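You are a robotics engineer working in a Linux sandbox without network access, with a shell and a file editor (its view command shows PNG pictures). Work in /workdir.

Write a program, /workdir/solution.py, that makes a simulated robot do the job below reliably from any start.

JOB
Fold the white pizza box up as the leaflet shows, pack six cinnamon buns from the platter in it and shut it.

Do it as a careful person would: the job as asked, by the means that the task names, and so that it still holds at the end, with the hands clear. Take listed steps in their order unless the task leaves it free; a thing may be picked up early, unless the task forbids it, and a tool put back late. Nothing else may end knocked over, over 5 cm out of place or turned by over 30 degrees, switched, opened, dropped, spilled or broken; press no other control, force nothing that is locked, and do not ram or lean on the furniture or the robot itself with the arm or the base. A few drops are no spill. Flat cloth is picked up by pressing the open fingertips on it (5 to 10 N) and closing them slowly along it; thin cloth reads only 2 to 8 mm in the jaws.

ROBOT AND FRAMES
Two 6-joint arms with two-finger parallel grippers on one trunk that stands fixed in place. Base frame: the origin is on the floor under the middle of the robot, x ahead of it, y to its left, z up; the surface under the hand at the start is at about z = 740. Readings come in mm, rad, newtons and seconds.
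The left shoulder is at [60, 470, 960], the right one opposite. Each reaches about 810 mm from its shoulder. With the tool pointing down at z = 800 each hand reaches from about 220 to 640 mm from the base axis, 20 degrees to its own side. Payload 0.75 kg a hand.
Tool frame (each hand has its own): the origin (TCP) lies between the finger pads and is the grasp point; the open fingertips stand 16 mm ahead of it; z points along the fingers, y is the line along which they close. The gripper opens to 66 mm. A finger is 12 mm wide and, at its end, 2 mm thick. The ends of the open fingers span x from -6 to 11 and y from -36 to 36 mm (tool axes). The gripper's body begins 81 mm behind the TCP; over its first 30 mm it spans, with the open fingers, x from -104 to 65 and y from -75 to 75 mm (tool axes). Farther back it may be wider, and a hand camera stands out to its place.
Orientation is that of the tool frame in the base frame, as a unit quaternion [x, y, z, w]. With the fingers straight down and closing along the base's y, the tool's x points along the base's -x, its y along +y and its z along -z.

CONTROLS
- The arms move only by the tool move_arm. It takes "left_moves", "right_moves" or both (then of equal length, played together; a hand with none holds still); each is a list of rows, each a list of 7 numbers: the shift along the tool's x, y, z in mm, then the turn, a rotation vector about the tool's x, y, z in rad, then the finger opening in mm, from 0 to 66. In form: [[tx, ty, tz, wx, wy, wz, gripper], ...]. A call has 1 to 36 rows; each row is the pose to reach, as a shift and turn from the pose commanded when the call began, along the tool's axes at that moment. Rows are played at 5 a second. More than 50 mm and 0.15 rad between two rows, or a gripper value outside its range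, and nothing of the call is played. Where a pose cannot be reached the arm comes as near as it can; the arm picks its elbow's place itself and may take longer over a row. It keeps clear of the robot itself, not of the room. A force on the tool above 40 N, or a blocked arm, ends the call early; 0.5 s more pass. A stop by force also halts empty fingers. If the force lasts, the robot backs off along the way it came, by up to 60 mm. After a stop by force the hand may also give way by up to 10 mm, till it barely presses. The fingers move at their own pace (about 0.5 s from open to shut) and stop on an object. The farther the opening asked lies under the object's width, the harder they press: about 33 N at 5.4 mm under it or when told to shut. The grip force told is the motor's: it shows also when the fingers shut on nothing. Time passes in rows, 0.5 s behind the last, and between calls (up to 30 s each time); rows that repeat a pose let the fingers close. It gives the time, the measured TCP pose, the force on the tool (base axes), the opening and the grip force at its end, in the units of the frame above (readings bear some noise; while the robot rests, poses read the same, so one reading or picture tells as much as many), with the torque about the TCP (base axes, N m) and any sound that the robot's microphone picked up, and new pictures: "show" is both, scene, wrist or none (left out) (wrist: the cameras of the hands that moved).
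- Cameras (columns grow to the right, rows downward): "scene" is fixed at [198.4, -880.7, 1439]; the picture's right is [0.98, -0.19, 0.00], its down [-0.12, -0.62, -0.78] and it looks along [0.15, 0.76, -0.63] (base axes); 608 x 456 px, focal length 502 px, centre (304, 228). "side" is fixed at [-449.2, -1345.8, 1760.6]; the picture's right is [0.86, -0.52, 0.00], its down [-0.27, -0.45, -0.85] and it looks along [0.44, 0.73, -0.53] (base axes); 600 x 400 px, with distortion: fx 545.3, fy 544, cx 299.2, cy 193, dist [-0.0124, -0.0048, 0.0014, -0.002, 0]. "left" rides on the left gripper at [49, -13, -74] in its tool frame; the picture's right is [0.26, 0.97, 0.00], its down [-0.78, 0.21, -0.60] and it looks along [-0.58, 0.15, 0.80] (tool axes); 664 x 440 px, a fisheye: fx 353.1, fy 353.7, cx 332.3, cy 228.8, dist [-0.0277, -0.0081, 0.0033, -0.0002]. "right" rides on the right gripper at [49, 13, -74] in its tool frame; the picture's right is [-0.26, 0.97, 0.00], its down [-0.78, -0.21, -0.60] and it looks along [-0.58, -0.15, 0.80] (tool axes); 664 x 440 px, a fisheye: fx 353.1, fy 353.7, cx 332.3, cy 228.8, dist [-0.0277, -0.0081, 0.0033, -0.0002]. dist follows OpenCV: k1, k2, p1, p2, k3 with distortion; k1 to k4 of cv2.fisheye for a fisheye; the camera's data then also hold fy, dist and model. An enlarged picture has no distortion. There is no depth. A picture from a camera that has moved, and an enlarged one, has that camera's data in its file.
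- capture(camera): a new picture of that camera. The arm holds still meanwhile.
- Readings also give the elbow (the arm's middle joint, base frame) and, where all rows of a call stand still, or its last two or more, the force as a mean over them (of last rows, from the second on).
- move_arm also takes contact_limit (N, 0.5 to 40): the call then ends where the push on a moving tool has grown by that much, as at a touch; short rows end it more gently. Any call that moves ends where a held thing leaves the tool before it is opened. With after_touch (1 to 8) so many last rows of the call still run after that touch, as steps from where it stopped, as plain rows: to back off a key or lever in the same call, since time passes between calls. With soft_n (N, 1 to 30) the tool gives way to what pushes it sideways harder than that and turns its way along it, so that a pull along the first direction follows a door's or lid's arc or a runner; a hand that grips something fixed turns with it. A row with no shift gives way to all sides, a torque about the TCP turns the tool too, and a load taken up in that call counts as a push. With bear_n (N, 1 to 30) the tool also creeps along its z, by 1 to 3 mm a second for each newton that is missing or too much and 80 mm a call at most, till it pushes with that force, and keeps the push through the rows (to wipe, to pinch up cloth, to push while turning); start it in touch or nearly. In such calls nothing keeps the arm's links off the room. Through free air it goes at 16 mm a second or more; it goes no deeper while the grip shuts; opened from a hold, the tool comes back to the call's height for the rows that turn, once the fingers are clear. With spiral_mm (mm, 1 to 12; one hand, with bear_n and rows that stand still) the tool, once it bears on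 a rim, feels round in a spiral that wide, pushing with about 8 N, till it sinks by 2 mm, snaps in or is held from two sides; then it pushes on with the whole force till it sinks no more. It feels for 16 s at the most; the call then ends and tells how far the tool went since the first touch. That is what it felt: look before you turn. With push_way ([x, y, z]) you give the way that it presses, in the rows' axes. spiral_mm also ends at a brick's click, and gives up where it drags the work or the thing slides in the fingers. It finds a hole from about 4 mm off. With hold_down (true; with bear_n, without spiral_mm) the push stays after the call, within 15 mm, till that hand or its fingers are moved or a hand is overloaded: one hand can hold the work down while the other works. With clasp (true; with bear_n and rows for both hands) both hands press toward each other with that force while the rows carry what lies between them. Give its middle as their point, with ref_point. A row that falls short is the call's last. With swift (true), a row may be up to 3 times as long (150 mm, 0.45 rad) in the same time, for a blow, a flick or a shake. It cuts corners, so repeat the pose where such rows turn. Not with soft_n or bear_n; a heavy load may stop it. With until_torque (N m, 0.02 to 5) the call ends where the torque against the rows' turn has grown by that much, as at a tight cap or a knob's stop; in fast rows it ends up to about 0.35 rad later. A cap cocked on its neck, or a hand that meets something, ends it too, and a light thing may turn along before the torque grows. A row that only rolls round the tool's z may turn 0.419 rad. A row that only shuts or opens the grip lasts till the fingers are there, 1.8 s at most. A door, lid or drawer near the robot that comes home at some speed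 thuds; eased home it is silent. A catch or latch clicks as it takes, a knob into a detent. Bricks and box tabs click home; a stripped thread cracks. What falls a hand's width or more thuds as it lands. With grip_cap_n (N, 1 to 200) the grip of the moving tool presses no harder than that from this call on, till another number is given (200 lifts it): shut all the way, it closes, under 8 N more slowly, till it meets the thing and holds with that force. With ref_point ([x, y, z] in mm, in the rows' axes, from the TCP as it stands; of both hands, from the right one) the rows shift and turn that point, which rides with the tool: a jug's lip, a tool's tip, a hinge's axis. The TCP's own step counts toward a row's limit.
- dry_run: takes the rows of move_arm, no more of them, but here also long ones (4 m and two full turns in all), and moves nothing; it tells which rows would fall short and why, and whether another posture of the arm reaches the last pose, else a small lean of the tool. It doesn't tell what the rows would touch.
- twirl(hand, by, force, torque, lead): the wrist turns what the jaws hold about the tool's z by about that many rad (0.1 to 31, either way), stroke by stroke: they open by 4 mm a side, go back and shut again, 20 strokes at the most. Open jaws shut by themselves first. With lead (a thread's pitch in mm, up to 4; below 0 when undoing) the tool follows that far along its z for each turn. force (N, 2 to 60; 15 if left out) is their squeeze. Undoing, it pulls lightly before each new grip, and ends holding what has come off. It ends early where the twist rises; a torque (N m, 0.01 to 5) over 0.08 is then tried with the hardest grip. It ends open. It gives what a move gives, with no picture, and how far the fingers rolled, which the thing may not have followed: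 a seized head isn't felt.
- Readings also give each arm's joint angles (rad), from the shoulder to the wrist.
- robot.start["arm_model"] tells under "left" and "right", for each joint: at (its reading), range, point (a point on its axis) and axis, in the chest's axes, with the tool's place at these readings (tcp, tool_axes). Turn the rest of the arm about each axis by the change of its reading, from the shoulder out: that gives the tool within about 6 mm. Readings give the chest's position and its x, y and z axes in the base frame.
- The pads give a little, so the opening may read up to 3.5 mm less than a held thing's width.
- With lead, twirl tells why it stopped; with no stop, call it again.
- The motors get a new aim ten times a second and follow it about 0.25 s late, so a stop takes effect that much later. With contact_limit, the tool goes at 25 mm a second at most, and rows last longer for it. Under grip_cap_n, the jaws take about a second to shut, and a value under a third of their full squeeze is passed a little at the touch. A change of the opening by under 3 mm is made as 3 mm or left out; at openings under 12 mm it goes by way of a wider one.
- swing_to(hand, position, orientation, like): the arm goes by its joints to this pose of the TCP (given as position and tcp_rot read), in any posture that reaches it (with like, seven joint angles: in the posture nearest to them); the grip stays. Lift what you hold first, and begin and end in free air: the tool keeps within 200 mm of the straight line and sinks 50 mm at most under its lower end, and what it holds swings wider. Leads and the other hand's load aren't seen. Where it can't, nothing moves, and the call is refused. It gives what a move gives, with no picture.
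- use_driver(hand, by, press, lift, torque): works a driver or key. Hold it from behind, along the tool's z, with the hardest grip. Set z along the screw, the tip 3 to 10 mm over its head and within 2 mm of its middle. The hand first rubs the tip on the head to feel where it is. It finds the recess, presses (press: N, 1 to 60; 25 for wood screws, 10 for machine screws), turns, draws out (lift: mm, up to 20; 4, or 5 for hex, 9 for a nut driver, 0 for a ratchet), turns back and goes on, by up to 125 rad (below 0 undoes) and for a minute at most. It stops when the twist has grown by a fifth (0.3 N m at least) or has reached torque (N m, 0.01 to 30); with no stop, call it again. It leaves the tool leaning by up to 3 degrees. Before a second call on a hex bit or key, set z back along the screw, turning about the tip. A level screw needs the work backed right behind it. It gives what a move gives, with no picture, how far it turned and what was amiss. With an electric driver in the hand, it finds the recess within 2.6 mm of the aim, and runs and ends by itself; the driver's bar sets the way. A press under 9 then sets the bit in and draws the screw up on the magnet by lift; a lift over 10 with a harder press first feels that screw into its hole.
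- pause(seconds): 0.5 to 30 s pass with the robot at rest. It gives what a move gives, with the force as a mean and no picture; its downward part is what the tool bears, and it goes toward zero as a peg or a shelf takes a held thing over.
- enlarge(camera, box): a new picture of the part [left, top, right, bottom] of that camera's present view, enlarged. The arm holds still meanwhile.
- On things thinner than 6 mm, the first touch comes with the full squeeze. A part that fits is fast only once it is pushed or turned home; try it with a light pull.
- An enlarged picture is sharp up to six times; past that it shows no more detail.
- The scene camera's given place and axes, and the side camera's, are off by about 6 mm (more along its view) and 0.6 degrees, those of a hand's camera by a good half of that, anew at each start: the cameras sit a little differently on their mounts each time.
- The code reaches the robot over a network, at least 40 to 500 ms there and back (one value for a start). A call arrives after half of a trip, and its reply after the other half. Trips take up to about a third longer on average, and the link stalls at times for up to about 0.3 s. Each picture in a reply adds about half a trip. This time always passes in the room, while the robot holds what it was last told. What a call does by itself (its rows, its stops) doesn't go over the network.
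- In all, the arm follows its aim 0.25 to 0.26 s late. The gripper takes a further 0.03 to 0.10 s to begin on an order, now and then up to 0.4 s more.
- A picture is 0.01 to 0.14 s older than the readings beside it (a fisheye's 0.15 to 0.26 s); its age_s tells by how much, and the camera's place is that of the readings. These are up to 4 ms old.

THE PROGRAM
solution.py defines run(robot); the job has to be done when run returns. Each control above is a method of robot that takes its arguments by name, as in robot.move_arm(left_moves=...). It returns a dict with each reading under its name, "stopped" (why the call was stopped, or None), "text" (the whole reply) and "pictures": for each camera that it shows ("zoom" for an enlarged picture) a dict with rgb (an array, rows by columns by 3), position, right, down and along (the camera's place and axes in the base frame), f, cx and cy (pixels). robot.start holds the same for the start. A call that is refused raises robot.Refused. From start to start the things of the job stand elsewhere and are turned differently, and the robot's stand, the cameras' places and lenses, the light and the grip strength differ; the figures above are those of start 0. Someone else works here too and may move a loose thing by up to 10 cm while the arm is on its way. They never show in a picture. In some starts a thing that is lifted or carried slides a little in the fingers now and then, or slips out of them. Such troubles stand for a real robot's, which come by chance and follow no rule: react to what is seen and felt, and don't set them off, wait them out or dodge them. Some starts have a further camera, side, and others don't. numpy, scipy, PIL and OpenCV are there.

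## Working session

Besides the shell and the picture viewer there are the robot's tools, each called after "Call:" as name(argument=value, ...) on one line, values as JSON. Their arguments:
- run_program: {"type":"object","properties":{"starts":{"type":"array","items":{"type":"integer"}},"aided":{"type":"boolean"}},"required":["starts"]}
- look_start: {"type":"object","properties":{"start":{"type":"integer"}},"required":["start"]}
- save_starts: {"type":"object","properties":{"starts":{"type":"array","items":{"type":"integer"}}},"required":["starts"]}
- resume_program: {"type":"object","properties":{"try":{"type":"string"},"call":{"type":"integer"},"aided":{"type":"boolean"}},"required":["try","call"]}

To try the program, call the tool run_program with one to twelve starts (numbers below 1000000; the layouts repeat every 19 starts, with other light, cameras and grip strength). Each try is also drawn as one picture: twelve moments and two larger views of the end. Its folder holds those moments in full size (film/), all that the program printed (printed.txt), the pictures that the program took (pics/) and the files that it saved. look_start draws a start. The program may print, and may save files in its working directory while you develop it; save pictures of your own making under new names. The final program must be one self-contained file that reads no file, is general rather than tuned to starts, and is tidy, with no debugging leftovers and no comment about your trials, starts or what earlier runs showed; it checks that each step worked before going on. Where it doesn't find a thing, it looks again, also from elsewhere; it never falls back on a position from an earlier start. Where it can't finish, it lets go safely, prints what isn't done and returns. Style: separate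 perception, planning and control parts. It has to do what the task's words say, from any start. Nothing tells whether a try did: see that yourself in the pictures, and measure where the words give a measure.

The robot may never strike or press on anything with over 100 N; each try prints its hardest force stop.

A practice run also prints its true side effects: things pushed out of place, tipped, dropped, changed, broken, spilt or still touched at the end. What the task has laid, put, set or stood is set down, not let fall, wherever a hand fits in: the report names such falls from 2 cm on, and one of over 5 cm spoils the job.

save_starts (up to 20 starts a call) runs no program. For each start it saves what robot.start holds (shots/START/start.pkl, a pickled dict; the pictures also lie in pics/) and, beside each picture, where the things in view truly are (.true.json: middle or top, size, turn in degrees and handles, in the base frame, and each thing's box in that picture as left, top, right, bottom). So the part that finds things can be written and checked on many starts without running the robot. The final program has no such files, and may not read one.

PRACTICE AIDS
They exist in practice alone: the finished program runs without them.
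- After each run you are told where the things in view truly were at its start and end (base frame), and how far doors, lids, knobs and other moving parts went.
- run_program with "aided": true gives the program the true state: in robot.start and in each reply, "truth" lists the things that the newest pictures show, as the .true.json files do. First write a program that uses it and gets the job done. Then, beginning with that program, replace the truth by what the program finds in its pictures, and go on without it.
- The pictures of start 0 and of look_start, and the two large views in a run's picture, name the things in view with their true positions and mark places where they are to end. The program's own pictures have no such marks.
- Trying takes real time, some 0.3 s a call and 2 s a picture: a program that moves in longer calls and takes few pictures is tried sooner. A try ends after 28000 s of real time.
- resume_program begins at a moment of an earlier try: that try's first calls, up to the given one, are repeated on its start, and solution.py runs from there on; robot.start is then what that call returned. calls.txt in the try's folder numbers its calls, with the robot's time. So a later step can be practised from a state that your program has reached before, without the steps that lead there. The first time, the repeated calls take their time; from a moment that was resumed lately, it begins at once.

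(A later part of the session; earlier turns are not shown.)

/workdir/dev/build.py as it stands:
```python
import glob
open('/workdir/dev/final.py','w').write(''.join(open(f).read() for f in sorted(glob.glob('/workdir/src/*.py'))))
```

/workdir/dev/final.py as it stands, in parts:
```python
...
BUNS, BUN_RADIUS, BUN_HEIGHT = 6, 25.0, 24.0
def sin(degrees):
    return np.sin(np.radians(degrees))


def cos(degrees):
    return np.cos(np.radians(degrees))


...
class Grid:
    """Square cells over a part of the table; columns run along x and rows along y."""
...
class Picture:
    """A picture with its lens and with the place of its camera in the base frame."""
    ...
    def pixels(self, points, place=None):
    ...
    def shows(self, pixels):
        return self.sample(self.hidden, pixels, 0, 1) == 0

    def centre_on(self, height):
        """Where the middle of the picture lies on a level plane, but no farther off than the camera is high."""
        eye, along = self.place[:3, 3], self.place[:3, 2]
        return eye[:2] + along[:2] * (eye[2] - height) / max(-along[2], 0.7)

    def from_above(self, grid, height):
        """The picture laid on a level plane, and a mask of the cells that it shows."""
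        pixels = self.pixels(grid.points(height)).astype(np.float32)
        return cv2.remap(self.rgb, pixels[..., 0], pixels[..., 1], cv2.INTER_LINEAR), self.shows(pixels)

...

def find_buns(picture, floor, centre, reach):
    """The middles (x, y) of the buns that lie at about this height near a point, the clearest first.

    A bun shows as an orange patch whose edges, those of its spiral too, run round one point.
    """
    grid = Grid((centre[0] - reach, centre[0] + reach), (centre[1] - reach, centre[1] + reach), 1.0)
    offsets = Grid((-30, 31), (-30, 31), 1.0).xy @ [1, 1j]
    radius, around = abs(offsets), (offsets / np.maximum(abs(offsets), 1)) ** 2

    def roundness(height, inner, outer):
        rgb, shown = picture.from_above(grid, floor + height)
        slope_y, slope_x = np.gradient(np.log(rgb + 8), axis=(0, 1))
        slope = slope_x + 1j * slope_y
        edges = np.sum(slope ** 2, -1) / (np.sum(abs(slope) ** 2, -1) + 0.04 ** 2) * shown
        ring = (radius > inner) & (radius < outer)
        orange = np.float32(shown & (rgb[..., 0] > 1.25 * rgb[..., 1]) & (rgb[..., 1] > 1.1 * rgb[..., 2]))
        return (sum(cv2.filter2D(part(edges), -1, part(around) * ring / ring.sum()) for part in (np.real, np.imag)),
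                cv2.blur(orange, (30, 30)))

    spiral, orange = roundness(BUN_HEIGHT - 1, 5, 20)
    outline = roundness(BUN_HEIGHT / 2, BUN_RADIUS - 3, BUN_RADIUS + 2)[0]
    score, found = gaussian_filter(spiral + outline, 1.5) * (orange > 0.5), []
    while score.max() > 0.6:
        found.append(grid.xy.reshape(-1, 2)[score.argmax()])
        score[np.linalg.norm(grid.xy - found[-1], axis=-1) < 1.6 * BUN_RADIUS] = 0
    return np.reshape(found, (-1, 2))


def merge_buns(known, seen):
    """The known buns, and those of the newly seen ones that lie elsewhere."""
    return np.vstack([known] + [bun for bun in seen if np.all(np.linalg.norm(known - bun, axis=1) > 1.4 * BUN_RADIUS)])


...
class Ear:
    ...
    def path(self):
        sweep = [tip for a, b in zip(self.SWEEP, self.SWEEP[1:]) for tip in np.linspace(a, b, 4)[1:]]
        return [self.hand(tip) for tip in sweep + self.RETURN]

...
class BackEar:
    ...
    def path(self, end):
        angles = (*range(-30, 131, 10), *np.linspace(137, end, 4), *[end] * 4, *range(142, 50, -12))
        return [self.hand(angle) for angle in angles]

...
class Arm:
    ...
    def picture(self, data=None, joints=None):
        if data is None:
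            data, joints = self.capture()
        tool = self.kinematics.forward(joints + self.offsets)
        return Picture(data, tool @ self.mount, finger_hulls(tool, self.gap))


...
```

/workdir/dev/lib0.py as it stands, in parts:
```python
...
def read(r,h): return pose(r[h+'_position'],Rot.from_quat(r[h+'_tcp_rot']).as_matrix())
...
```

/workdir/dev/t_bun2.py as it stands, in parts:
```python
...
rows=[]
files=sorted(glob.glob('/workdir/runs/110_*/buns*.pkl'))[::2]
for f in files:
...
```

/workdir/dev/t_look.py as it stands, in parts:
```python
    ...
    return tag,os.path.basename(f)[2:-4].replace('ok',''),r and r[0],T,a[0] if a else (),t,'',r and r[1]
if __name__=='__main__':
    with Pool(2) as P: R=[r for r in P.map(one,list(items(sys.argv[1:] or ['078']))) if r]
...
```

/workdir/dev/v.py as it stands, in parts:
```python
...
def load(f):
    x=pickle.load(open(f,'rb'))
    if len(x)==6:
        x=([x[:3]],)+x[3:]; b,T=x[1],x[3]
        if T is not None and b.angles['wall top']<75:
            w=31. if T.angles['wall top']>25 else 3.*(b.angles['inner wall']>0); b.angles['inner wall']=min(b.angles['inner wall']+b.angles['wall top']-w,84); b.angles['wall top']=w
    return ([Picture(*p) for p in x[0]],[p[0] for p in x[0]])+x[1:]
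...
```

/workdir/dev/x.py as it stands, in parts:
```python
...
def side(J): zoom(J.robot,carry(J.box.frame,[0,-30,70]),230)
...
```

```bash
cd /workdir && dev/H 110_206 1 52 | grep -v "to 50,58\|backstop"; echo; dev/H 110_211 1 60| grep -v "to 50,58\|backstop"
```

```text
== shut
look 992 l t1488 [315 -92 0] d2,2,-0 
look 995 r t1492 [315 -92 0] d3,3,0 
-- go press [315 -92 0] lf 43 
  1008 to 118,175 L 116,175 116,175 R -40,87 -88,46 F1,-6 y-90 yaw0 bw 90 l 55 lf 43
  1009 to 48,90 L 109,70 52,90 R -40,87 -88,46 F6,8 y-90 yaw0 bw 86 l 80 lf 26
  1010 to 48,67 L 116,42 58,61 R -38,87 -86,46 F11,8 y-92 yaw0 bw 88 l 91 lf 8
  1011 to 50,62 L 116,42 58,61 R -38,87 -86,46 F4,12 y-92 yaw0 bw 87 l 91 lf 8
  press_home None [319 -98 0] l 88 lf -3 
  buns 1024 t1543 6/6 4,7
   LOST 1028
is_shut False 22+-0 [318 -98 0] l 54 
likeliest 1034 d3,1 50/49 50/54 8/-1
look 1036 r t1562 [318 -98 0] d3,2,-0 lf 8/-1
look 1041 l t1584 [318 -98 0] d6,3,-1 lf 6/-1
-- go None [318 -98 0] 
  1054 to 118,175 L 113,175 113,175 R -51,83 -94,46 F1,-5 y-90 yaw0 bw 83 l 62 lf -1
  1055 to 74,152 L 70,153 37,183 R -51,83 -94,46 F8,2 y-90 yaw0 bw 83 l 62 lf -1
  1058 to 72,126 L 65,124 32,153 R -52,83 -95,46 F8,3 y-89 yaw0 bw 83 l 62 lf -1
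  1059 to 72,100 L 61,101 29,131 R -52,83 -95,46 F-2,4 y-89 yaw0 bw 84 l 64 lf -1
  1060 to 72,82 L 62,83 38,105 R -52,83 -95,46 F-3,4 y-89 yaw0 bw 86 l 74 lf -1
  1061 to 72,66 L 63,69 41,89 R -50,83 -93,46 F-1,6 y-91 yaw0 bw 86 l 80 lf -12
  1062 to 74,66 L 68,69 40,80 R -48,83 -91,46 F15,4 y-93 yaw-1 bw 87 l 83 lf -54
  1063 to 46,77 L 92,58 37,78 R -51,83 -94,46 F-11,-3 y-90 yaw0 bw 90 l 80 lf -24
  tuck True [320 -90 0] bw 90 l 80 lf -24 
  1064 to 48,67 L 93,47 38,67 R -53,83 -96,46 F-2,5 y-88 yaw0 bw 90 l 86 lf -32
  1065 to 50,62 L 95,41 40,62 R -53,83 -96,46 F-0,5 y-88 yaw0 bw 90 l 88 lf -34
  press_home None [320 -87 0] l 86 lf -25 
   LOST 1076
  buns 1080 t1647 6/6 6,6
is_shut False 50+50 [320 -86 -1] l 54 lf -5 
likeliest 1086 d3,0 51/49 52/54 -4/-5
-- go None [320 -86 -1] lf -5 
  1106 to 118,175 L 111,176 111,176 R -51,83 -95,47 F1,-5 y-77 yaw0 bw 83 l 62 lf -5
  1107 to 74,152 L 68,152 35,182 R -51,83 -95,47 F9,2 y-77 yaw0 bw 83 l 62 lf -5
  1108 to 72,126 L 66,124 33,154 R -51,83 -95,47 F8,3 y-77 yaw0 bw 83 l 62 lf -5
  1109 to 72,100 L 63,102 30,131 R -51,83 -95,47 F-1,5 y-77 yaw0 bw 84 l 64 lf -5
  1110 to 72,82 L 63,83 38,105 R -51,83 -95,47 F-1,5 y-77 yaw0 bw 86 l 74 lf -5
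  1111 to 72,66 L 63,68 41,89 R -50,83 -94,47 F-2,4 y-78 yaw0 bw 86 l 80 lf -12
  1112 to 74,66 L 67,71 39,81 R -48,83 -92,47 F13,4 y-80 yaw-1 bw 87 l 82 lf -52
  1113 to 46,77 L 93,58 38,79 R -49,83 -93,47 F-12,-3 y-79 yaw-1 bw 90 l 80 lf -22
  tuck True [323 -79 -1] bw 90 l 80 lf -22 
  1114 to 48,67 L 97,46 42,67 R -50,83 -94,47 F-0,4 y-78 yaw-1 bw 90 l 86 lf -27
  1115 to 50,62 L 98,43 43,63 R -50,83 -94,47 F-3,5 y-78 yaw-1 bw 90 l 87 lf -29

== shut
look 943 l t1506 [324 -86 16] d2,-3,-0 
look 946 r t1511 [324 -86 16] d2,-2,0 
-- go press [324 -86 16] lf 42 
  959 to 118,175 L 111,179 111,179 R -44,87 -93,46 F1,-6 y-82 yaw16 bw 90 l 56 lf 42
  960 to 48,90 L 103,73 46,93 R -42,87 -90,46 F5,7 y-84 yaw16 bw 86 l 79 lf 27
  961 to 48,67 L 110,43 52,62 R -39,87 -88,46 F7,6 y-86 yaw16 bw 87 l 90 lf 7
  962 to 50,62 L 110,42 52,61 R -39,87 -88,46 F2,11 y-86 yaw16 bw 87 l 91 lf 7
  press_home None [329 -92 16] l 86 lf 12 
  buns 975 t1566 6/6 1,-8 1,-8
is_shut False 22+-0 [329 -92 16] l 54 lf 13 
likeliest 985 d2,-4 50/49 51/54 57/13
look 987 r t1584 [329 -92 16] d2,-4,-0 lf 56/13 lbe 93/88
look 992 l t1607 [329 -92 16] d3,-3,-0 lf 56/13
-- go None [329 -92 16] lf 13 
  1005 to 118,175 L 107,174 107,174 R -52,83 -95,47 F-0,-6 y-87 yaw16 bw 86 l 63 lf 13
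  1006 to 74,152 L 66,152 33,182 R -52,83 -95,47 F8,3 y-87 yaw16 bw 86 l 63 lf 13
  1008 to 72,126 L 62,125 29,154 R -53,83 -96,47 F6,4 y-86 yaw16 bw 86 l 71 lf 14
  1009 to 72,100 L 64,99 31,129 R -51,83 -94,47 F2,5 y-88 yaw16 bw 86 l 79 lf 14
  1010 to 72,82 L 62,83 39,104 R -50,83 -94,47 F-1,4 y-88 yaw16 bw 88 l 83 lf 14
  1011 to 72,66 L 63,66 40,87 R -50,83 -94,47 F-0,4 y-88 yaw16 bw 89 l 89 lf 14
  1012 to 74,66 L 62,67 33,79 R -50,83 -94,47 F12,2 y-88 yaw16 bw 90 l 87 lf 14
  1013 to 46,77 L 88,59 35,80 R -51,83 -94,47 F-11,-3 y-88 yaw16 bw 90 l 88 lf 18
  tuck True [327 -88 16] bw 90 l 88 lf 18 
  1014 to 48,67 L 90,56 36,77 R -51,83 -94,47 F4,16 y-88 yaw16 bw 91 l 87 lf 33
  1015 to 50,62 L 90,56 36,77 R -51,83 -94,47 F0,20 y-88 yaw16 bw 91 l 86 lf 36
  press_home None [328 -88 16] l 87 lf 27 
is_shut False 50+52 [328 -88 16] l 54 lf 22 
likeliest 1038 d1,-5 52/50 50/54 54/22
look 1040 r t1687 [328 -88 16] d1,-4,-0 l 50/54 lf 54/22 lbe 93/88
look 1045 l t1708 [328 -88 16] d3,-3,0 lf 52/22
-- go None [328 -88 16] lf 22 
  1057 to 118,175 L 110,176 110,176 R -50,83 -94,47 F1,-6 y-84 yaw16 bw 86 l 62 lf 22
  1058 to 74,152 L 68,155 35,185 R -50,83 -94,47 F8,2 y-84 yaw16 bw 86 l 62 lf 22
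  1060 to 72,126 L 64,124 32,154 R -50,83 -94,47 F9,3 y-84 yaw16 bw 86 l 70 lf 22
  1061 to 72,100 L 64,100 32,129 R -50,83 -94,47 F2,5 y-84 yaw16 bw 86 l 79 lf 22
  1062 to 72,82 L 65,81 42,101 R -49,83 -93,47 F0,4 y-85 yaw17 bw 88 l 84 lf 22
  1063 to 72,66 L 63,66 40,86 R -49,83 -93,47 F-1,4 y-85 yaw17 bw 88 l 89 lf 21
  1064 to 74,66 L 64,67 35,78 R -49,83 -93,47 F10,3 y-85 yaw17 bw 90 l 87 lf 16
  1065 to 46,77 L 85,61 31,81 R -54,83 -98,47 F-8,-2 y-80 yaw16 bw 90 l 88 lf 15
  tuck True [326 -80 16] bw 90 l 88 lf 15 
  1066 to 48,67 L 86,59 32,80 R -54,83 -98,47 F2,20 y-80 yaw16 bw 90 l 87 lf 30
  press_home None [326 -80 16] bw 90 fw 91 l 87 lf 30 
is_shut False 52+50 [326 -80 16] l 54 lf 22 
likeliest 1082 d2,-5 53/50 49/54 50/22
look 1084 r t1777 [326 -80 16] d2,-5,0 z1.8 a-0.0,0.0 l 49/54 lf 49/22 lbe 93/88
-- go None [326 -80 16] lf 22 
  1101 to 118,175 L 111,177 111,177 R -51,85 -94,49 F1,-7 y-76 yaw16 bw 85 l 62 lf 22
  1102 to 74,152 L 65,155 32,184 R -52,85 -95,49 F8,1 y-75 yaw16 bw 85 l 62 lf 22
```

```bash
cd /workdir && dev/H 110_203 | grep -v "to 50,58\|backstop\|to 118\|to 50,62"; echo; dev/H 110_207 | grep -v "to 50,58\|backstop\|to 118\|to 50,62"
```

```text
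== shut
look 1226 l t1885 [307 -90 2] d-3,-1,-1  
look 1229 r t1889 [307 -90 2] d-3,-1,-1  
-- go bend [307 -90 2] lf 56 
  1242 to 74,152 L 70,153 37,183 R -43,87 -90,47 F8,2 y-87 yaw2 bw 90 l 56 lf 56
  1246 to 72,126 L 69,126 36,156 R -43,87 -90,47 F9,4 y-87 yaw2 bw 90 l 57 lf 79
  buns 1252 t1933 5/6 -4,-8 -6,-6
is_shut False 23+1 [307 -87 2] l 29 lf 67 
likeliest 1262 d-3,-2 42/42 5/29 45/67
look 1264 r t1950 [307 -87 2] d-3,-2,-1 l 6/29 lf 44/67
-- go None [307 -87 2] 
  1282 to 74,152 L 71,153 38,183 R -43,87 -90,47 F10,0 y-85 yaw2 bw 90 l 57 lf 67
  1283 to 72,126 L 69,126 36,156 R -43,87 -90,47 F10,2 y-85 yaw2 bw 90 l 57 lf 79
  1284 to 72,100 L 67,102 34,132 R -43,87 -90,47 F-0,6 y-85 yaw2 bw 90 l 57 lf 104
  1285 to 72,82 L 68,83 44,104 R -43,87 -90,47 F-0,5 y-85 yaw2 bw 90 l 69 lf 112
  1286 to 72,66 L 69,67 45,88 R -43,87 -90,47 F1,5 y-85 yaw2 bw 90 l 76 lf 115
  1287 to 74,66 L 71,67 41,78 R -43,87 -90,47 F16,3 y-85 yaw2 bw 89 l 81 lf 112
  1288 to 46,77 L 93,59 38,80 R -44,87 -91,47 F-12,-2 y-84 yaw2 bw 89 l 80 lf 95
  tuck True [307 -84 2] bw 89 l 80 lf 95 
  1289 to 48,67 L 98,47 43,67 R -44,87 -91,47 F-2,5 y-84 yaw2 bw 90 l 86 lf 93
  press_home None [307 -84 2] l 91 lf 89 
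is_shut True 91+83 [307 -84 2] bw 90 l 91 lf 89 
CKPT shut call 1301 t2026 real 198 [307 -84 2] bw 90 l 91 lf 89 
== end
RETIRE
CKPT end call 1308 t2035 real 6 [307 -84 2] l 91 lf 89 

== shut
look 1071 l t1620 [321 -105 7] d2,1,1  
look 1074 r t1624 [321 -105 7] d3,2,1  
-- go bend [321 -105 7] 
  1088 to 74,152 L 73,154 40,183 R -40,86 -88,46 F9,2 y-104 yaw8 bw 90 l 57 lf 42
  1090 to 72,126 L 73,125 40,154 R -40,86 -88,46 F11,4 y-104 yaw8 bw 89 l 61 lf 67
is_shut False 21+1 [320 -105 7] l 32 lf 46 
likeliest 1106 d4,0 43/42 31/32 46/46
-- go None [320 -105 7] 
  1126 to 74,152 L 71,152 38,181 R -45,84 -89,48 F8,2 y-102 yaw8 bw 90 l 57 lf 46
  1129 to 72,126 L 72,127 39,156 R -45,84 -89,48 F14,3 y-102 yaw8 bw 90 l 61 lf 58
  1130 to 72,100 L 70,102 37,133 R -45,84 -89,48 F4,7 y-102 yaw8 bw 87 l 72 lf 86
  1131 to 72,82 L 69,86 46,107 R -45,84 -89,48 F1,6 y-102 yaw8 bw 86 l 74 lf 101
  1132 to 72,66 L 70,68 46,89 R -45,84 -89,48 F3,5 y-102 yaw8 bw 86 l 80 lf 106
  1133 to 74,66 L 74,68 44,78 R -45,84 -89,48 F19,4 y-102 yaw8 bw 87 l 84 lf 97
  1134 to 46,77 L 94,59 40,79 R -47,84 -91,48 F-14,-3 y-100 yaw7 bw 87 l 83 lf 92
  tuck True [319 -100 7] bw 87 l 83 lf 92 
  1135 to 48,67 L 99,47 45,67 R -47,84 -91,48 F2,4 y-100 yaw7 bw 87 l 88 lf 91
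  press_home None [319 -100 7] l 93 lf 86 
is_shut True 91+79 [319 -100 7] bw 88 l 93 lf 86 
CKPT shut call 1148 t1761 real 219 [319 -100 7] bw 88 l 93 lf 86 
== end
RETIRE
CKPT end call 1155 t1770 real 7 [319 -100 7] l 93 lf 86 
```

```bash
cd /workdir && cat dev/ed.py && python3 - <<'E'
import sys; sys.path.insert(0,'dev')
from ed import *
s=open('src/b_perception.py').read()
a=s.index('def find_buns('); b=s.index('def merge_buns')
s=s[:a]+'''def find_buns(picture, floor, centre, reach, least=0.6):
    """The middles (x, y) of the buns that lie at about this height near a point, the clearest first.

    A bun shows as an orange patch whose edges run round one point: its spiral, its foot on the side toward the camera
    and its shoulder on the far side.
    """
    grid = Grid((centre[0] - reach, centre[0] + reach), (centre[1] - reach, centre[1] + reach), 1.0)
    offsets, to_camera = Grid((-30, 31), (-30, 31), 1.0).xy @ [1, 1j], (picture.place[:2, 3] - grid.xy) @ [1, 1j]
    outward, near = (way / np.maximum(abs(way), 1) for way in (offsets, to_camera))

    def roundness(height, inner, outer, side=0):
        rgb, shown = picture.from_above(grid, floor + height)
        slope_y, slope_x = np.gradient(np.log(rgb + 8), axis=(0, 1))
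        slope = slope_x + 1j * slope_y
        edges = np.sum(slope ** 2, -1) / (np.sum(abs(slope) ** 2, -1) + 0.04 ** 2) * shown
        ring = (abs(offsets) > inner) & (abs(offsets) < outer)
        terms = [(1, 1)] + [(side * part(near), part(outward)) for part in (np.real, np.imag) if side]
        return sum(factor * cv2.filter2D(part(edges), -1, part(outward ** 2) * weight * ring / ring.sum())
                   for factor, weight in terms for part in (np.real, np.imag))

    rgb, shown = picture.from_above(grid, floor + BUN_HEIGHT - 1)
    orange = shown & (rgb[..., 0] > 1.25 * rgb[..., 1]) & (rgb[..., 1] > 1.1 * rgb[..., 2])
    outline = roundness(3, BUN_RADIUS - 2.5, BUN_RADIUS + 2.5, 1) + roundness(18, BUN_RADIUS - 4.5, BUN_RADIUS + 0.5, -1)
    score = gaussian_filter(roundness(BUN_HEIGHT - 1, 5, 20) + outline / 2, 1.5)
    score, found = score * (cv2.blur(np.float32(orange), (30, 30)) > 0.5), []
    while score.max() > least:
        found.append(grid.xy.reshape(-1, 2)[score.argmax()])
        score[np.linalg.norm(grid.xy - found[-1], axis=-1) < 1.6 * BUN_RADIUS] = 0
    return np.reshape(found, (-1, 2))


'''+s[b:]
open('src/b_perception.py','w').write(s)
E
python3 dev/build.py
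cat > dev/t_bun3.py <<'E'
import sys,pickle,glob,inspect; sys.path.insert(0,'/workdir/dev')
import final,final_108
from final import *
from multiprocessing import Pool
cv2.setNumThreads(1)
def scored(m):
    src=inspect.getsource(m.find_buns).replace('found.append(grid.xy.reshape(-1, 2)[score.argmax()])','found.append(grid.xy.reshape(-1, 2)[score.argmax()]); S.append(score.max())').replace('> 0.6:','> 0.25:').replace('least=0.6','least=0.25').replace('return np.reshape(found, (-1, 2))','return np.c_[np.reshape(found, (-1, 2)),S]').replace('    grid = Grid((centre','    S=[]; grid = Grid((centre')
    d=dict(vars(m)); exec(src,d); return d['find_buns']
F={'old':scored(final_108),'new':scored(final)}
def one(f):
    data,place,fingers,T=pickle.load(open(f,'rb')); p=Picture(data,place,fingers)
    vis=[p.shows(p.pixels(t[:3]+[[25*cos(a),25*sin(a),h] for a in range(0,360,30) for h in (-12,12)])).mean() for t in T]
    return f,place,T,vis,{(k,fl):F[k](p,fl,p.centre_on(fl),280) for k in F for fl in (750,741.5)}
if __name__=='__main__':
    files=[f for f in sorted(glob.glob('/workdir/runs/110_*/buns*.pkl')+glob.glob('/workdir/runs/092_*/buns*.pkl'))][::int(sys.argv[1])]
    pickle.dump(Pool(2).map(one,files),open('/tmp/b3.pkl','wb')); print(len(files))
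E
time python3 dev/t_bun3.py 3
```

```text
def sub(p,*pairs):
    p='/workdir/'+p; s=open(p).read()
    for a,b in pairs:
        assert s.count(a)==1,(p,a,s.count(a)); s=s.replace(a,b)
    open(p,'w').write(s)
def between(p,a,b,new):
    p='/workdir/'+p; s=open(p).read(); i=s.index(a); j=s.index(b,i) if b else len(s)
    open(p,'w').write(s[:i]+new+s[j:])
259
real	2m12.801s
user	3m57.769s
sys	0m17.557s
```

```bash
cd /workdir && cat > dev/t_bun4.py <<'E'
import pickle,numpy as np,collections
np.set_printoptions(suppress=True,precision=2,linewidth=200)
D=pickle.load(open('/tmp/b3.pkl','rb'))
for k in ('old','new'):
    rows=[];false=[]
    for f,place,T,vis,R in D:
        for fl in (750,741.5):
            B=R[k,fl]
            for b in B:
                d=np.linalg.norm(T[:,:2]-b[:2],axis=1).min(initial=999)
                if d>25: false.append((b[2],f.split('runs/')[1],fl,b[:2].round().tolist(),round(d)))
            for t,v in zip(T,vis):
                if abs(t[2]-12-fl)>3 or v<.5: continue
                d=np.linalg.norm(B[:,:2]-t[:2],axis=1); ang=np.degrees(np.arctan2(np.linalg.norm(t[:2]-place[:2,3]),place[2,3]-t[2]))
                b=B[d.argmin()] if len(d) and d.min()<20 else np.r_[np.nan,np.nan,0]
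                rows.append([fl,ang,v,b[2],*(b[:2]-t[:2]),int(f.split('start')[1].split('/')[0]),np.linalg.norm(t[:3]-place[:3,3])])
    r=np.array(rows)
    for s in set(r[:,6]):
        m=r[:,6]==s; r[m,4:6]-=np.nanmedian(r[m&(r[:,3]>.6)&(r[:,1]<45),4:6],0)
    print(k)
    for fl in (750,741.5):
        for lo,hi in ((0,30),(30,45),(45,55),(55,75)):
          for full in (1,0):
            m=(r[:,0]==fl)&(r[:,1]>=lo)&(r[:,1]<hi)&((r[:,2]==1)==full)
            if m.any(): e=np.hypot(*r[m&(r[:,3]>.6),4:6].T); print('  ',fl,lo,'full' if full else 'part',m.sum(),np.percentile(r[m,3],[2,10,50]),'found %.2f'%(r[m,3]>.6).mean(),np.percentile(e,[50,95]) if len(e) else '')
    for x in sorted(false,reverse=True)[:8]: print('   F',x)
E
python3 dev/t_bun4.py
```

```text
old
   750 0 full 87 [1.06 1.09 1.15] found 1.00 [1.2  2.27]
   750 0 part 56 [0.66 0.82 1.01] found 1.00 [1.84 4.42]
   750 30 full 263 [0.58 0.85 0.96] found 0.98 [1.74 4.6 ]
   750 30 part 48 [0.39 0.5  0.78] found 0.75 [3.93 7.03]
   750 45 full 147 [0.   0.37 0.68] found 0.63 [nan nan]
   750 45 part 67 [0.   0.   0.53] found 0.37 [1.73 7.04]
   750 55 full 46 [0.   0.37 0.49] found 0.17 [1.75 3.11]
   750 55 part 72 [0.  0.  0.3] found 0.00 
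   741.5 0 full 87 [1.08 1.12 1.18] found 1.00 [1.39 4.32]
   741.5 0 part 46 [0.64 0.68 0.99] found 1.00 [2.21 5.21]
   741.5 30 full 42 [0.   0.   0.84] found 0.69 [2.95 5.03]
   741.5 30 part 68 [0.   0.51 0.89] found 0.84 [2.48 5.98]
   741.5 45 full 45 [0.   0.   0.65] found 0.56 [4.99 8.94]
   741.5 45 part 42 [0.   0.   0.53] found 0.36 [4.66 8.16]
   741.5 55 full 21 [0.   0.   0.45] found 0.14 [2.79 3.32]
   741.5 55 part 52 [0.   0.   0.37] found 0.08 [3.8  5.48]
   F (np.float64(0.8163634538650513), '110_start214/buns911.pkl', 741.5, [460.0, 49.0], 30)
   F (np.float64(0.77845299243927), '092_start62/buns974.pkl', 741.5, [372.0, 43.0], 26)
   F (np.float64(0.6620817184448242), '092_start73/buns851.pkl', 741.5, [363.0, 215.0], 27)
   F (np.float64(0.6576590538024902), '092_start67/buns835.pkl', 741.5, [383.0, 167.0], 33)
   F (np.float64(0.6436153054237366), '092_start58/buns806.pkl', 741.5, [424.0, 212.0], 30)
   F (np.float64(0.6352716088294983), '092_start67/buns835.pkl', 750, [374.0, 175.0], 45)
   F (np.float64(0.6343770623207092), '092_start70/buns908.pkl', 750, [349.0, 213.0], 35)
   F (np.float64(0.6071114540100098), '092_start60/buns843.pkl', 741.5, [337.0, 213.0], 30)
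new
   750 0 full 87 [1.06 1.1  1.16] found 1.00 [1.04 2.36]
   750 0 part 56 [0.69 0.87 1.03] found 1.00 [1.98 3.22]
   750 30 full 263 [0.58 0.92 1.04] found 0.97 [1.33 2.92]
   750 30 part 48 [0.34 0.54 0.76] found 0.81 [2.57 6.95]
   750 45 full 147 [0.   0.38 0.79] found 0.71 [nan nan]
   750 45 part 67 [0.   0.29 0.69] found 0.63 [1.82 6.03]
   750 55 full 46 [0.32 0.5  0.75] found 0.87 [2.17 4.93]
   750 55 part 72 [0.   0.   0.61] found 0.51 [2.35 4.27]
   741.5 0 full 87 [1.07 1.12 1.19] found 1.00 [1.52 4.37]
   741.5 0 part 46 [0.59 0.65 0.98] found 0.93 [1.52 3.73]
   741.5 30 full 42 [0.   0.   0.93] found 0.69 [1.81 3.8 ]
   741.5 30 part 68 [0.   0.49 0.86] found 0.85 [1.6  4.24]
   741.5 45 full 45 [0.   0.   0.59] found 0.49 [3.39 5.02]
   741.5 45 part 42 [0.   0.   0.47] found 0.36 [2.63 5.55]
   741.5 55 full 21 [0.   0.   0.63] found 0.52 [ 5.44 10.94]
   741.5 55 part 52 [0.  0.  0.4] found 0.25 [4.49 7.45]
   F (np.float64(0.6922265669716177), '110_start216/buns915.pkl', 750, [459.0, 98.0], 46)
   F (np.float64(0.6390639693397404), '092_start70/buns908.pkl', 741.5, [353.0, 208.0], 28)
   F (np.float64(0.6371439147334041), '092_start66/buns886.pkl', 741.5, [320.0, 134.0], 32)
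   F (np.float64(0.6346352709536784), '110_start213/buns841.pkl', 750, [398.0, 98.0], 50)
   F (np.float64(0.6322893028097882), '092_start67/buns835.pkl', 741.5, [379.0, 169.0], 37)
   F (np.float64(0.6298574192470725), '110_start204/buns940.pkl', 741.5, [189.0, -201.0], 288)
   F (np.float64(0.6198558644062706), '110_start203/buns1117.pkl', 750, [424.0, 139.0], 49)
   F (np.float64(0.6168380680978447), '092_start61/buns853.pkl', 741.5, [490.0, 133.0], 33)
numpy/lib/_nanfunctions_impl.py:1214: RuntimeWarning: Mean of empty slice
  return np.nanmean(a, axis, out=out, keepdims=keepdims)
```

```bash
cd /workdir && cat > /tmp/b5.py <<'E'
import pickle,numpy as np
D=pickle.load(open('/tmp/b3.pkl','rb'))
print(np.histogram([p[2,3]-740 for f,p,*_ in D],range(0,450,25)))
for k in ('old','new'):
  for high in (1,0):
    false=[]
    for f,place,T,vis,R in D:
        if (place[2,3]-740>215)!=high: continue
        for fl in (750,741.5):
            for b in R[k,fl]:
                d=np.linalg.norm(T[:,:2]-b[:2],axis=1).min(initial=999)
                if d>25: false.append(('%.2f'%b[2],f.split('runs/')[1],fl,b[:2].round().tolist(),round(d),'ang %.0f'%np.degrees(np.arctan2(np.linalg.norm(b[:2]-place[:2,3]),place[2,3]-760))))
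    print(k,high)
    for x in sorted(false,reverse=True)[:6]: print('   F',*x)
E
python3 /tmp/b5.py
```

```text
(array([ 0,  0,  0,  7, 46,  3,  9, 43,  0,  0,  0, 58, 73, 20,  0,  0,  0]), array([  0,  25,  50,  75, 100, 125, 150, 175, 200, 225, 250, 275, 300,
       325, 350, 375, 400, 425]))
old 1
   F 0.60 092_start60/buns984.pkl 750 [200.0, -209.0] 94 ang 35
   F 0.59 092_start60/buns984.pkl 741.5 [199.0, -215.0] 99 ang 36
   F 0.58 092_start60/buns831.pkl 750 [201.0, -209.0] 316 ang 35
   F 0.58 092_start60/buns831.pkl 741.5 [201.0, -215.0] 321 ang 36
   F 0.57 110_start204/buns983.pkl 750 [192.0, -195.0] 282 ang 33
   F 0.56 092_start60/buns910.pkl 750 [199.0, -211.0] 95 ang 35
old 0
   F 0.82 110_start214/buns911.pkl 741.5 [460.0, 49.0] 30 ang 55
   F 0.78 092_start62/buns974.pkl 741.5 [372.0, 43.0] 26 ang 56
   F 0.66 092_start73/buns851.pkl 741.5 [363.0, 215.0] 27 ang 36
   F 0.66 092_start67/buns835.pkl 741.5 [383.0, 167.0] 33 ang 46
   F 0.64 092_start67/buns835.pkl 750 [374.0, 175.0] 45 ang 42
   F 0.64 092_start58/buns806.pkl 741.5 [424.0, 212.0] 30 ang 38
new 1
   F 0.63 110_start204/buns940.pkl 741.5 [189.0, -201.0] 288 ang 34
   F 0.60 110_start204/buns983.pkl 750 [191.0, -194.0] 281 ang 33
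   F 0.60 110_start204/buns898.pkl 741.5 [189.0, -200.0] 288 ang 34
   F 0.60 110_start204/buns1069.pkl 741.5 [189.0, -201.0] 288 ang 34
   F 0.58 110_start204/buns940.pkl 750 [191.0, -195.0] 282 ang 33
   F 0.58 110_start204/buns1026.pkl 741.5 [189.0, -201.0] 289 ang 34
new 0
   F 0.69 110_start216/buns915.pkl 750 [459.0, 98.0] 46 ang 57
   F 0.64 092_start70/buns908.pkl 741.5 [353.0, 208.0] 28 ang 47
   F 0.64 092_start66/buns886.pkl 741.5 [320.0, 134.0] 32 ang 56
   F 0.63 110_start213/buns841.pkl 750 [398.0, 98.0] 50 ang 58
   F 0.63 092_start67/buns835.pkl 741.5 [379.0, 169.0] 37 ang 44
   F 0.62 110_start203/buns1117.pkl 750 [424.0, 139.0] 49 ang 59
```

```bash
cd /workdir && cat > /tmp/b6.py <<'E'
import sys,pickle; sys.path.insert(0,'/workdir/dev')
from final import *
from PIL import Image
ims=[]
for f,pt in (('110_start204/buns940',(189,-201,755)),('092_start60/buns984',(200,-209,762)),('110_start216/buns915',(459,98,762)),('110_start213/buns841',(398,98,762))):
    data,place,fingers,T=pickle.load(open('/workdir/runs/%s.pkl'%f,'rb')); p=Picture(data,place,fingers); im=np.array(data['rgb']).copy()
    cv2.circle(im,tuple(np.int32(p.pixels(np.array(pt,float)))),4,(255,0,0),-1); ims.append(im)
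Image.fromarray(np.vstack([np.hstack(ims[k:k+2]) for k in (0,2)])).resize((1000,662)).save('/tmp/m.png')
E
python3 /tmp/b6.py
```

```text
(no output)
```

View /tmp/m.png

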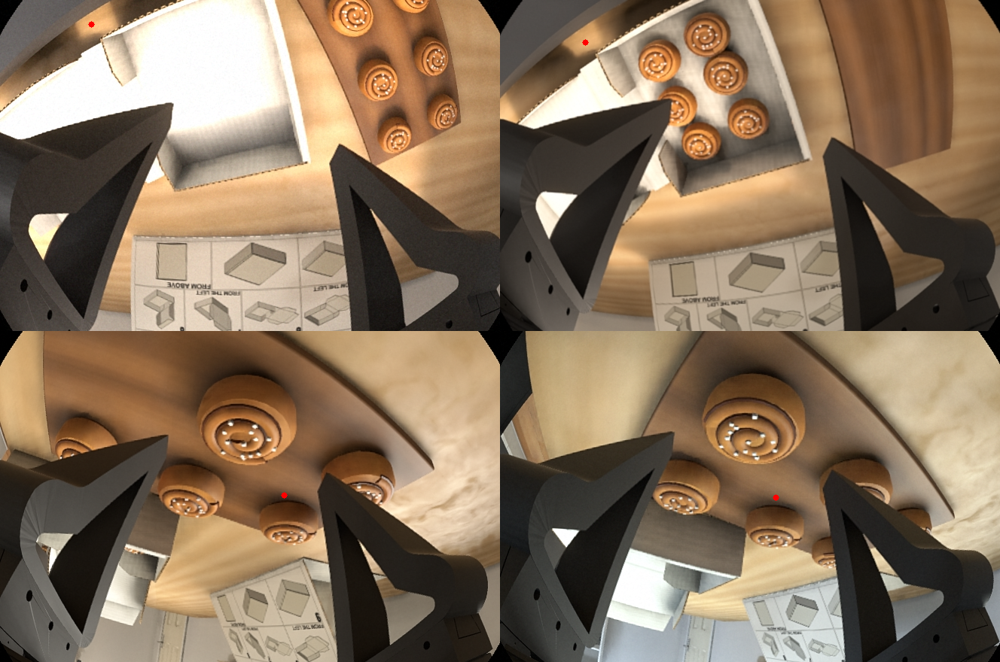

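```bash
cd /workdir && cat > /tmp/b7.py <<'E'
import sys; sys.path.insert(0,'/workdir/dev')
from t_bun3 import *
np.set_printoptions(suppress=True,precision=2,linewidth=200)
def two(f):
    data,place,fingers,T=pickle.load(open(f,'rb'))
    if place[2,3]-740>215 or not len(T): return None
    p=Picture(data,place,fingers); px=p.pixels(T[:,:3]); low=place[2,3]-740<145
    k=np.linalg.norm(px-((345,135) if low else (335,95)),axis=1).argmin(); t=T[k]
    if np.linalg.norm(px[k]-((345,135) if low else (335,95)))>50: return None
    o=[low,np.degrees(np.arctan2(np.linalg.norm(t[:2]-place[:2,3]),place[2,3]-t[2]))]
    for n in F:
        B=F[n](p,t[2]-12,t[:2].round(),90); d=np.linalg.norm(B[:,:2]-t[:2],axis=1)
        o+=[B[d.argmin(),2],d.min()] if len(d) else [0,99]
    return f.split('runs/')[1],o
R=[r for r in Pool(2).map(two,sorted(glob.glob('/workdir/runs/110_*/buns*.pkl')+glob.glob('/workdir/runs/092_*/buns*.pkl'))) if r]
a=np.array([o for _,o in R])
for low in (0,1):
    m=a[:,0]==low; print(low,m.sum(),'old',np.percentile(a[m,2],[0,5,50]),np.percentile(a[m,3],[50,95,100]),'new',np.percentile(a[m,4],[0,5,50]),np.percentile(a[m,5],[50,95,100]))
for f,o in sorted(R,key=lambda r:r[1][4])[:6]: print(f,np.array(o))
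E
python3 /tmp/b7.py
```

```text
0 161 old [0.7  0.73 1.06] [ 3.16  9.   12.17] new [0.89 0.92 1.14] [ 3.61  9.   10.05]
1 162 old [0.48 0.51 0.91] [ 4.24 10.   15.81] new [0.73 0.77 1.07] [ 4.12  9.   11.05]
110_start204/buns1080.pkl [ 1.   56.66  0.49  8.06  0.73  5.  ]
110_start204/buns895.pkl [ 1.   56.33  0.5   7.    0.73  5.  ]
110_start204/buns1009.pkl [ 1.   56.8   0.49  5.    0.74  5.  ]
110_start204/buns866.pkl [ 1.   56.75  0.49  8.    0.74  5.  ]
110_start204/buns966.pkl [ 1.   57.01  0.48  4.24  0.74  5.  ]
110_start204/buns1052.pkl [ 1.   57.1   0.5   5.    0.74  5.  ]
```

```bash
cd /workdir && for s in 212 213 214 215 216 217; do dev/H 110_$s | grep "to 72,126\|to 72,100\|,66 L\|to 46,77\|to 4.,77\|to 48,67" | sed -E 's/ R [-0-9,]+ [-0-9,]+//; s/ yaw-?[0-9]+//; s/^ +[0-9]+ to [0-9,]+//' | tr '\n' '|'; echo; done; grep -n "lid flap" src/a_geometry.py; grep -n "LID_DEPTH" src/a_geometry.py | head -3; grep -n "def lid_is_low" -B1 -A5 src/a_geometry.py; grep -n "def likeliest" -A22 src/b_perception.py; grep -n "def ease" -A12 src/*.py
```

```text
 L 76,124 43,154 F11,5 y-95 bw 90 l 58 lf 77| L 75,100 41,130 F3,6 y-95 bw 90 l 65 lf 102| L 76,66 52,87 F2,5 y-95 bw 89 l 78 lf 111| L 79,66 50,76 F16,4 y-95 bw 88 l 83 lf 102| L 95,59 40,79 F-12,-2 y-90 bw 87 l 82 lf 93| L 98,47 44,67 F-3,4 y-89 bw 88 l 88 lf 91|
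 L 66,126 34,155 F11,5 y-87 bw 90 l 59 lf 77| L 65,102 32,132 F-0,6 y-87 bw 89 l 59 lf 104| L 66,66 42,88 F2,6 y-87 bw 89 l 77 lf 116| L 70,65 39,76 F17,4 y-87 bw 88 l 82 lf 114| L 90,57 35,77 F-13,-3 y-86 bw 89 l 82 lf 94| L 95,46 40,66 F-0,4 y-85 bw 89 l 87 lf 92|
 L 67,125 34,155 F11,5 y-93 bw 90 l 60 lf 78| L 66,102 33,131 F1,5 y-93 bw 89 l 59 lf 102| L 67,64 44,84 F5,6 y-93 bw 89 l 80 lf 112| L 68,67 39,77 F16,4 y-92 bw 87 l 84 lf 111| L 89,58 34,78 F-13,-3 y-90 bw 87 l 83 lf 93| L 94,45 39,65 F4,2 y-89 bw 87 l 89 lf 90|
 L 66,126 33,155 F12,4 y-84 bw 90 l 59 lf 76| L 65,101 32,131 F0,6 y-84 bw 89 l 60 lf 101| L 66,67 43,88 F1,6 y-84 bw 88 l 80 lf 110| L 69,66 41,76 F20,4 y-84 bw 87 l 85 lf 100| L 90,58 36,78 F-13,-4 y-82 bw 87 l 84 lf 92| L 93,48 38,67 F-1,5 y-81 bw 87 l 88 lf 90|
 L 69,126 36,155 F12,5 y-96 bw 90 l 59 lf 77| L 67,102 35,131 F2,6 y-96 bw 89 l 65 lf 101| L 68,66 45,86 F2,6 y-96 bw 88 l 80 lf 111| L 72,67 44,77 F16,3 y-96 bw 87 l 84 lf 101| L 91,58 36,77 F-13,-3 y-93 bw 87 l 84 lf 92| L 95,45 40,65 F5,3 y-92 bw 87 l 89 lf 90|
 L 70,126 37,156 F12,6 y-89 bw 90 l 59 lf 80| L 67,102 35,132 F1,7 y-89 bw 90 l 59 lf 105| L 68,69 46,89 F3,6 y-89 bw 89 l 78 lf 118| L 72,68 43,79 F17,3 y-89 bw 88 l 83 lf 115| L 91,59 37,80 F-11,-2 y-86 bw 88 l 82 lf 94| L 94,48 39,68 F-2,5 y-85 bw 88 l 87 lf 92|
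214:              strip("lid flap", "lid", LID_HINGE - LID_DEPTH, -347.5, 93.3, 81, (0,))]
159:LID_HINGE, LID_HALF_WIDTH, LID_DEPTH = -140.5, 97.5, 162.0
213:              strip("lid", "back wall", LID_HINGE, LID_HINGE - LID_DEPTH, LID_HALF_WIDTH, LID_HALF_WIDTH, range(4)),
214:              strip("lid flap", "lid", LID_HINGE - LID_DEPTH, -347.5, 93.3, 81, (0,))]
255-    @property
256:    def lid_is_low(self):
257-        """Whether the lid's flap reaches below the top of the front wall."""
258-        return self.angles["back wall"] + self.angles["lid"] > 165
259-
260-    def moved(self, x, y, yaw):
261-        return Box(x, y, yaw, self.angles)
225:def likeliest(pictures, guesses):
226-    """Of some guesses at the box, the one that can be fitted best, as fitted."""
227-    return max((fit_box(pictures, search_place(pictures, guess, PANELS, 40, 8), ()) for guess in guesses), key=support)[0]
228-
229-
230-def track_box(pictures, box, worked=(), shift=20, turn=5):
231-    """The box as the pictures show it, given roughly where it is; None if they don't match.
232-
233-    The hinges named in `worked` may have any angle and have to be in sight. Beside the box comes the
234-    frame in which the hand that took the first picture will meet it.
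235-    """
236-    starts = [box]
237-    for names in ([name for name in PANELS if name not in hanging_on(worked)], PANELS)[:1 + bool(worked)]:
238-        start = search_place(pictures, box, names, shift, turn)
239-        if all(np.hypot(start.x - other.x, start.y - other.y) + 2 * abs(start.yaw - other.yaw) > 5 for other in starts):
240-            starts.append(start)
241-    box, frame, votes = max((fit_box(pictures, start, worked) for start in starts), key=support)
242-    agreement = np.concatenate(list(votes.values()))
243-    flaps = [np.concatenate([votes[name] for name in hanging_on([hinge])]) for hinge in worked]
244-    seen = all(flap.sum() > 5 and flap.mean() > 0.45 for flap in flaps)
245-    return (box, frame) if seen and agreement.sum() > 45 and agreement.mean() > 0.68 else None
246-
247-
src/a_geometry.py:138:    def ease(self, tool):
src/a_geometry.py-139-        """How far (mm) a pose is from the stretched arm, and from the straight wrist at which the joints whirl."""
src/a_geometry.py-140-        wrist = tool[:3, 3] - self.HAND * tool[:3, 2] - self.shoulder
src/a_geometry.py-141-        return min(self.REACH - np.linalg.norm(wrist), (self.inverse(tool)[4] - self.LEAST_PITCH) * self.HAND)
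src/a_geometry.py-142-
src/a_geometry.py-143-    def gravity(self, joints):
src/a_geometry.py-144-        """Torque of the arm's own weight on each joint (N m)."""
src/a_geometry.py-145-        tool, axes, points = self.chain(joints)
src/a_geometry.py-146-        masses = ((0.8, (points[1] + points[2]) / 2, 2), (0.7, (points[2] + points[4]) / 2, 3),
src/a_geometry.py-147-                  (0.9, 0.65 * points[4] + 0.35 * tool[:3, 3], 5))
src/a_geometry.py-148-        torque = np.zeros(6)
src/a_geometry.py-149-        for mass, middle, borne_by in masses:
src/a_geometry.py-150-            arms = (middle - points[:borne_by]) / 1000
--
src/c_planning.py:320:    def ease(cls, arm, tool):
src/c_planning.py-321-        return min(arm.kinematics.ease(tool), carry(tool, cls.BODY)[:, 0].min() - Room.STAND_TOP)
src/c_planning.py-322-
src/c_planning.py-323-    @staticmethod
src/c_planning.py-324-    def off_buns(points, buns, floor):
src/c_planning.py-325-        """The least distance of the points from the buns."""
src/c_planning.py-326-        beside = np.linalg.norm(points[:, None, :2] - buns, axis=-1) - BUN_RADIUS
src/c_planning.py-327-        return np.maximum(beside, points[:, 2:] - floor - BUN_HEIGHT).min(initial=np.inf)
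src/c_planning.py-328-
src/c_planning.py-329-    @classmethod
src/c_planning.py-330-    def grasp(cls, arm, point, others, leans=(24, 30, 36, 42)):
src/c_planning.py-331-        """The yaw and lean at which to take a bun on the table or the platter, or to set it down there."""
src/c_planning.py-332-        toward = arm.kinematics.shoulder - point
```

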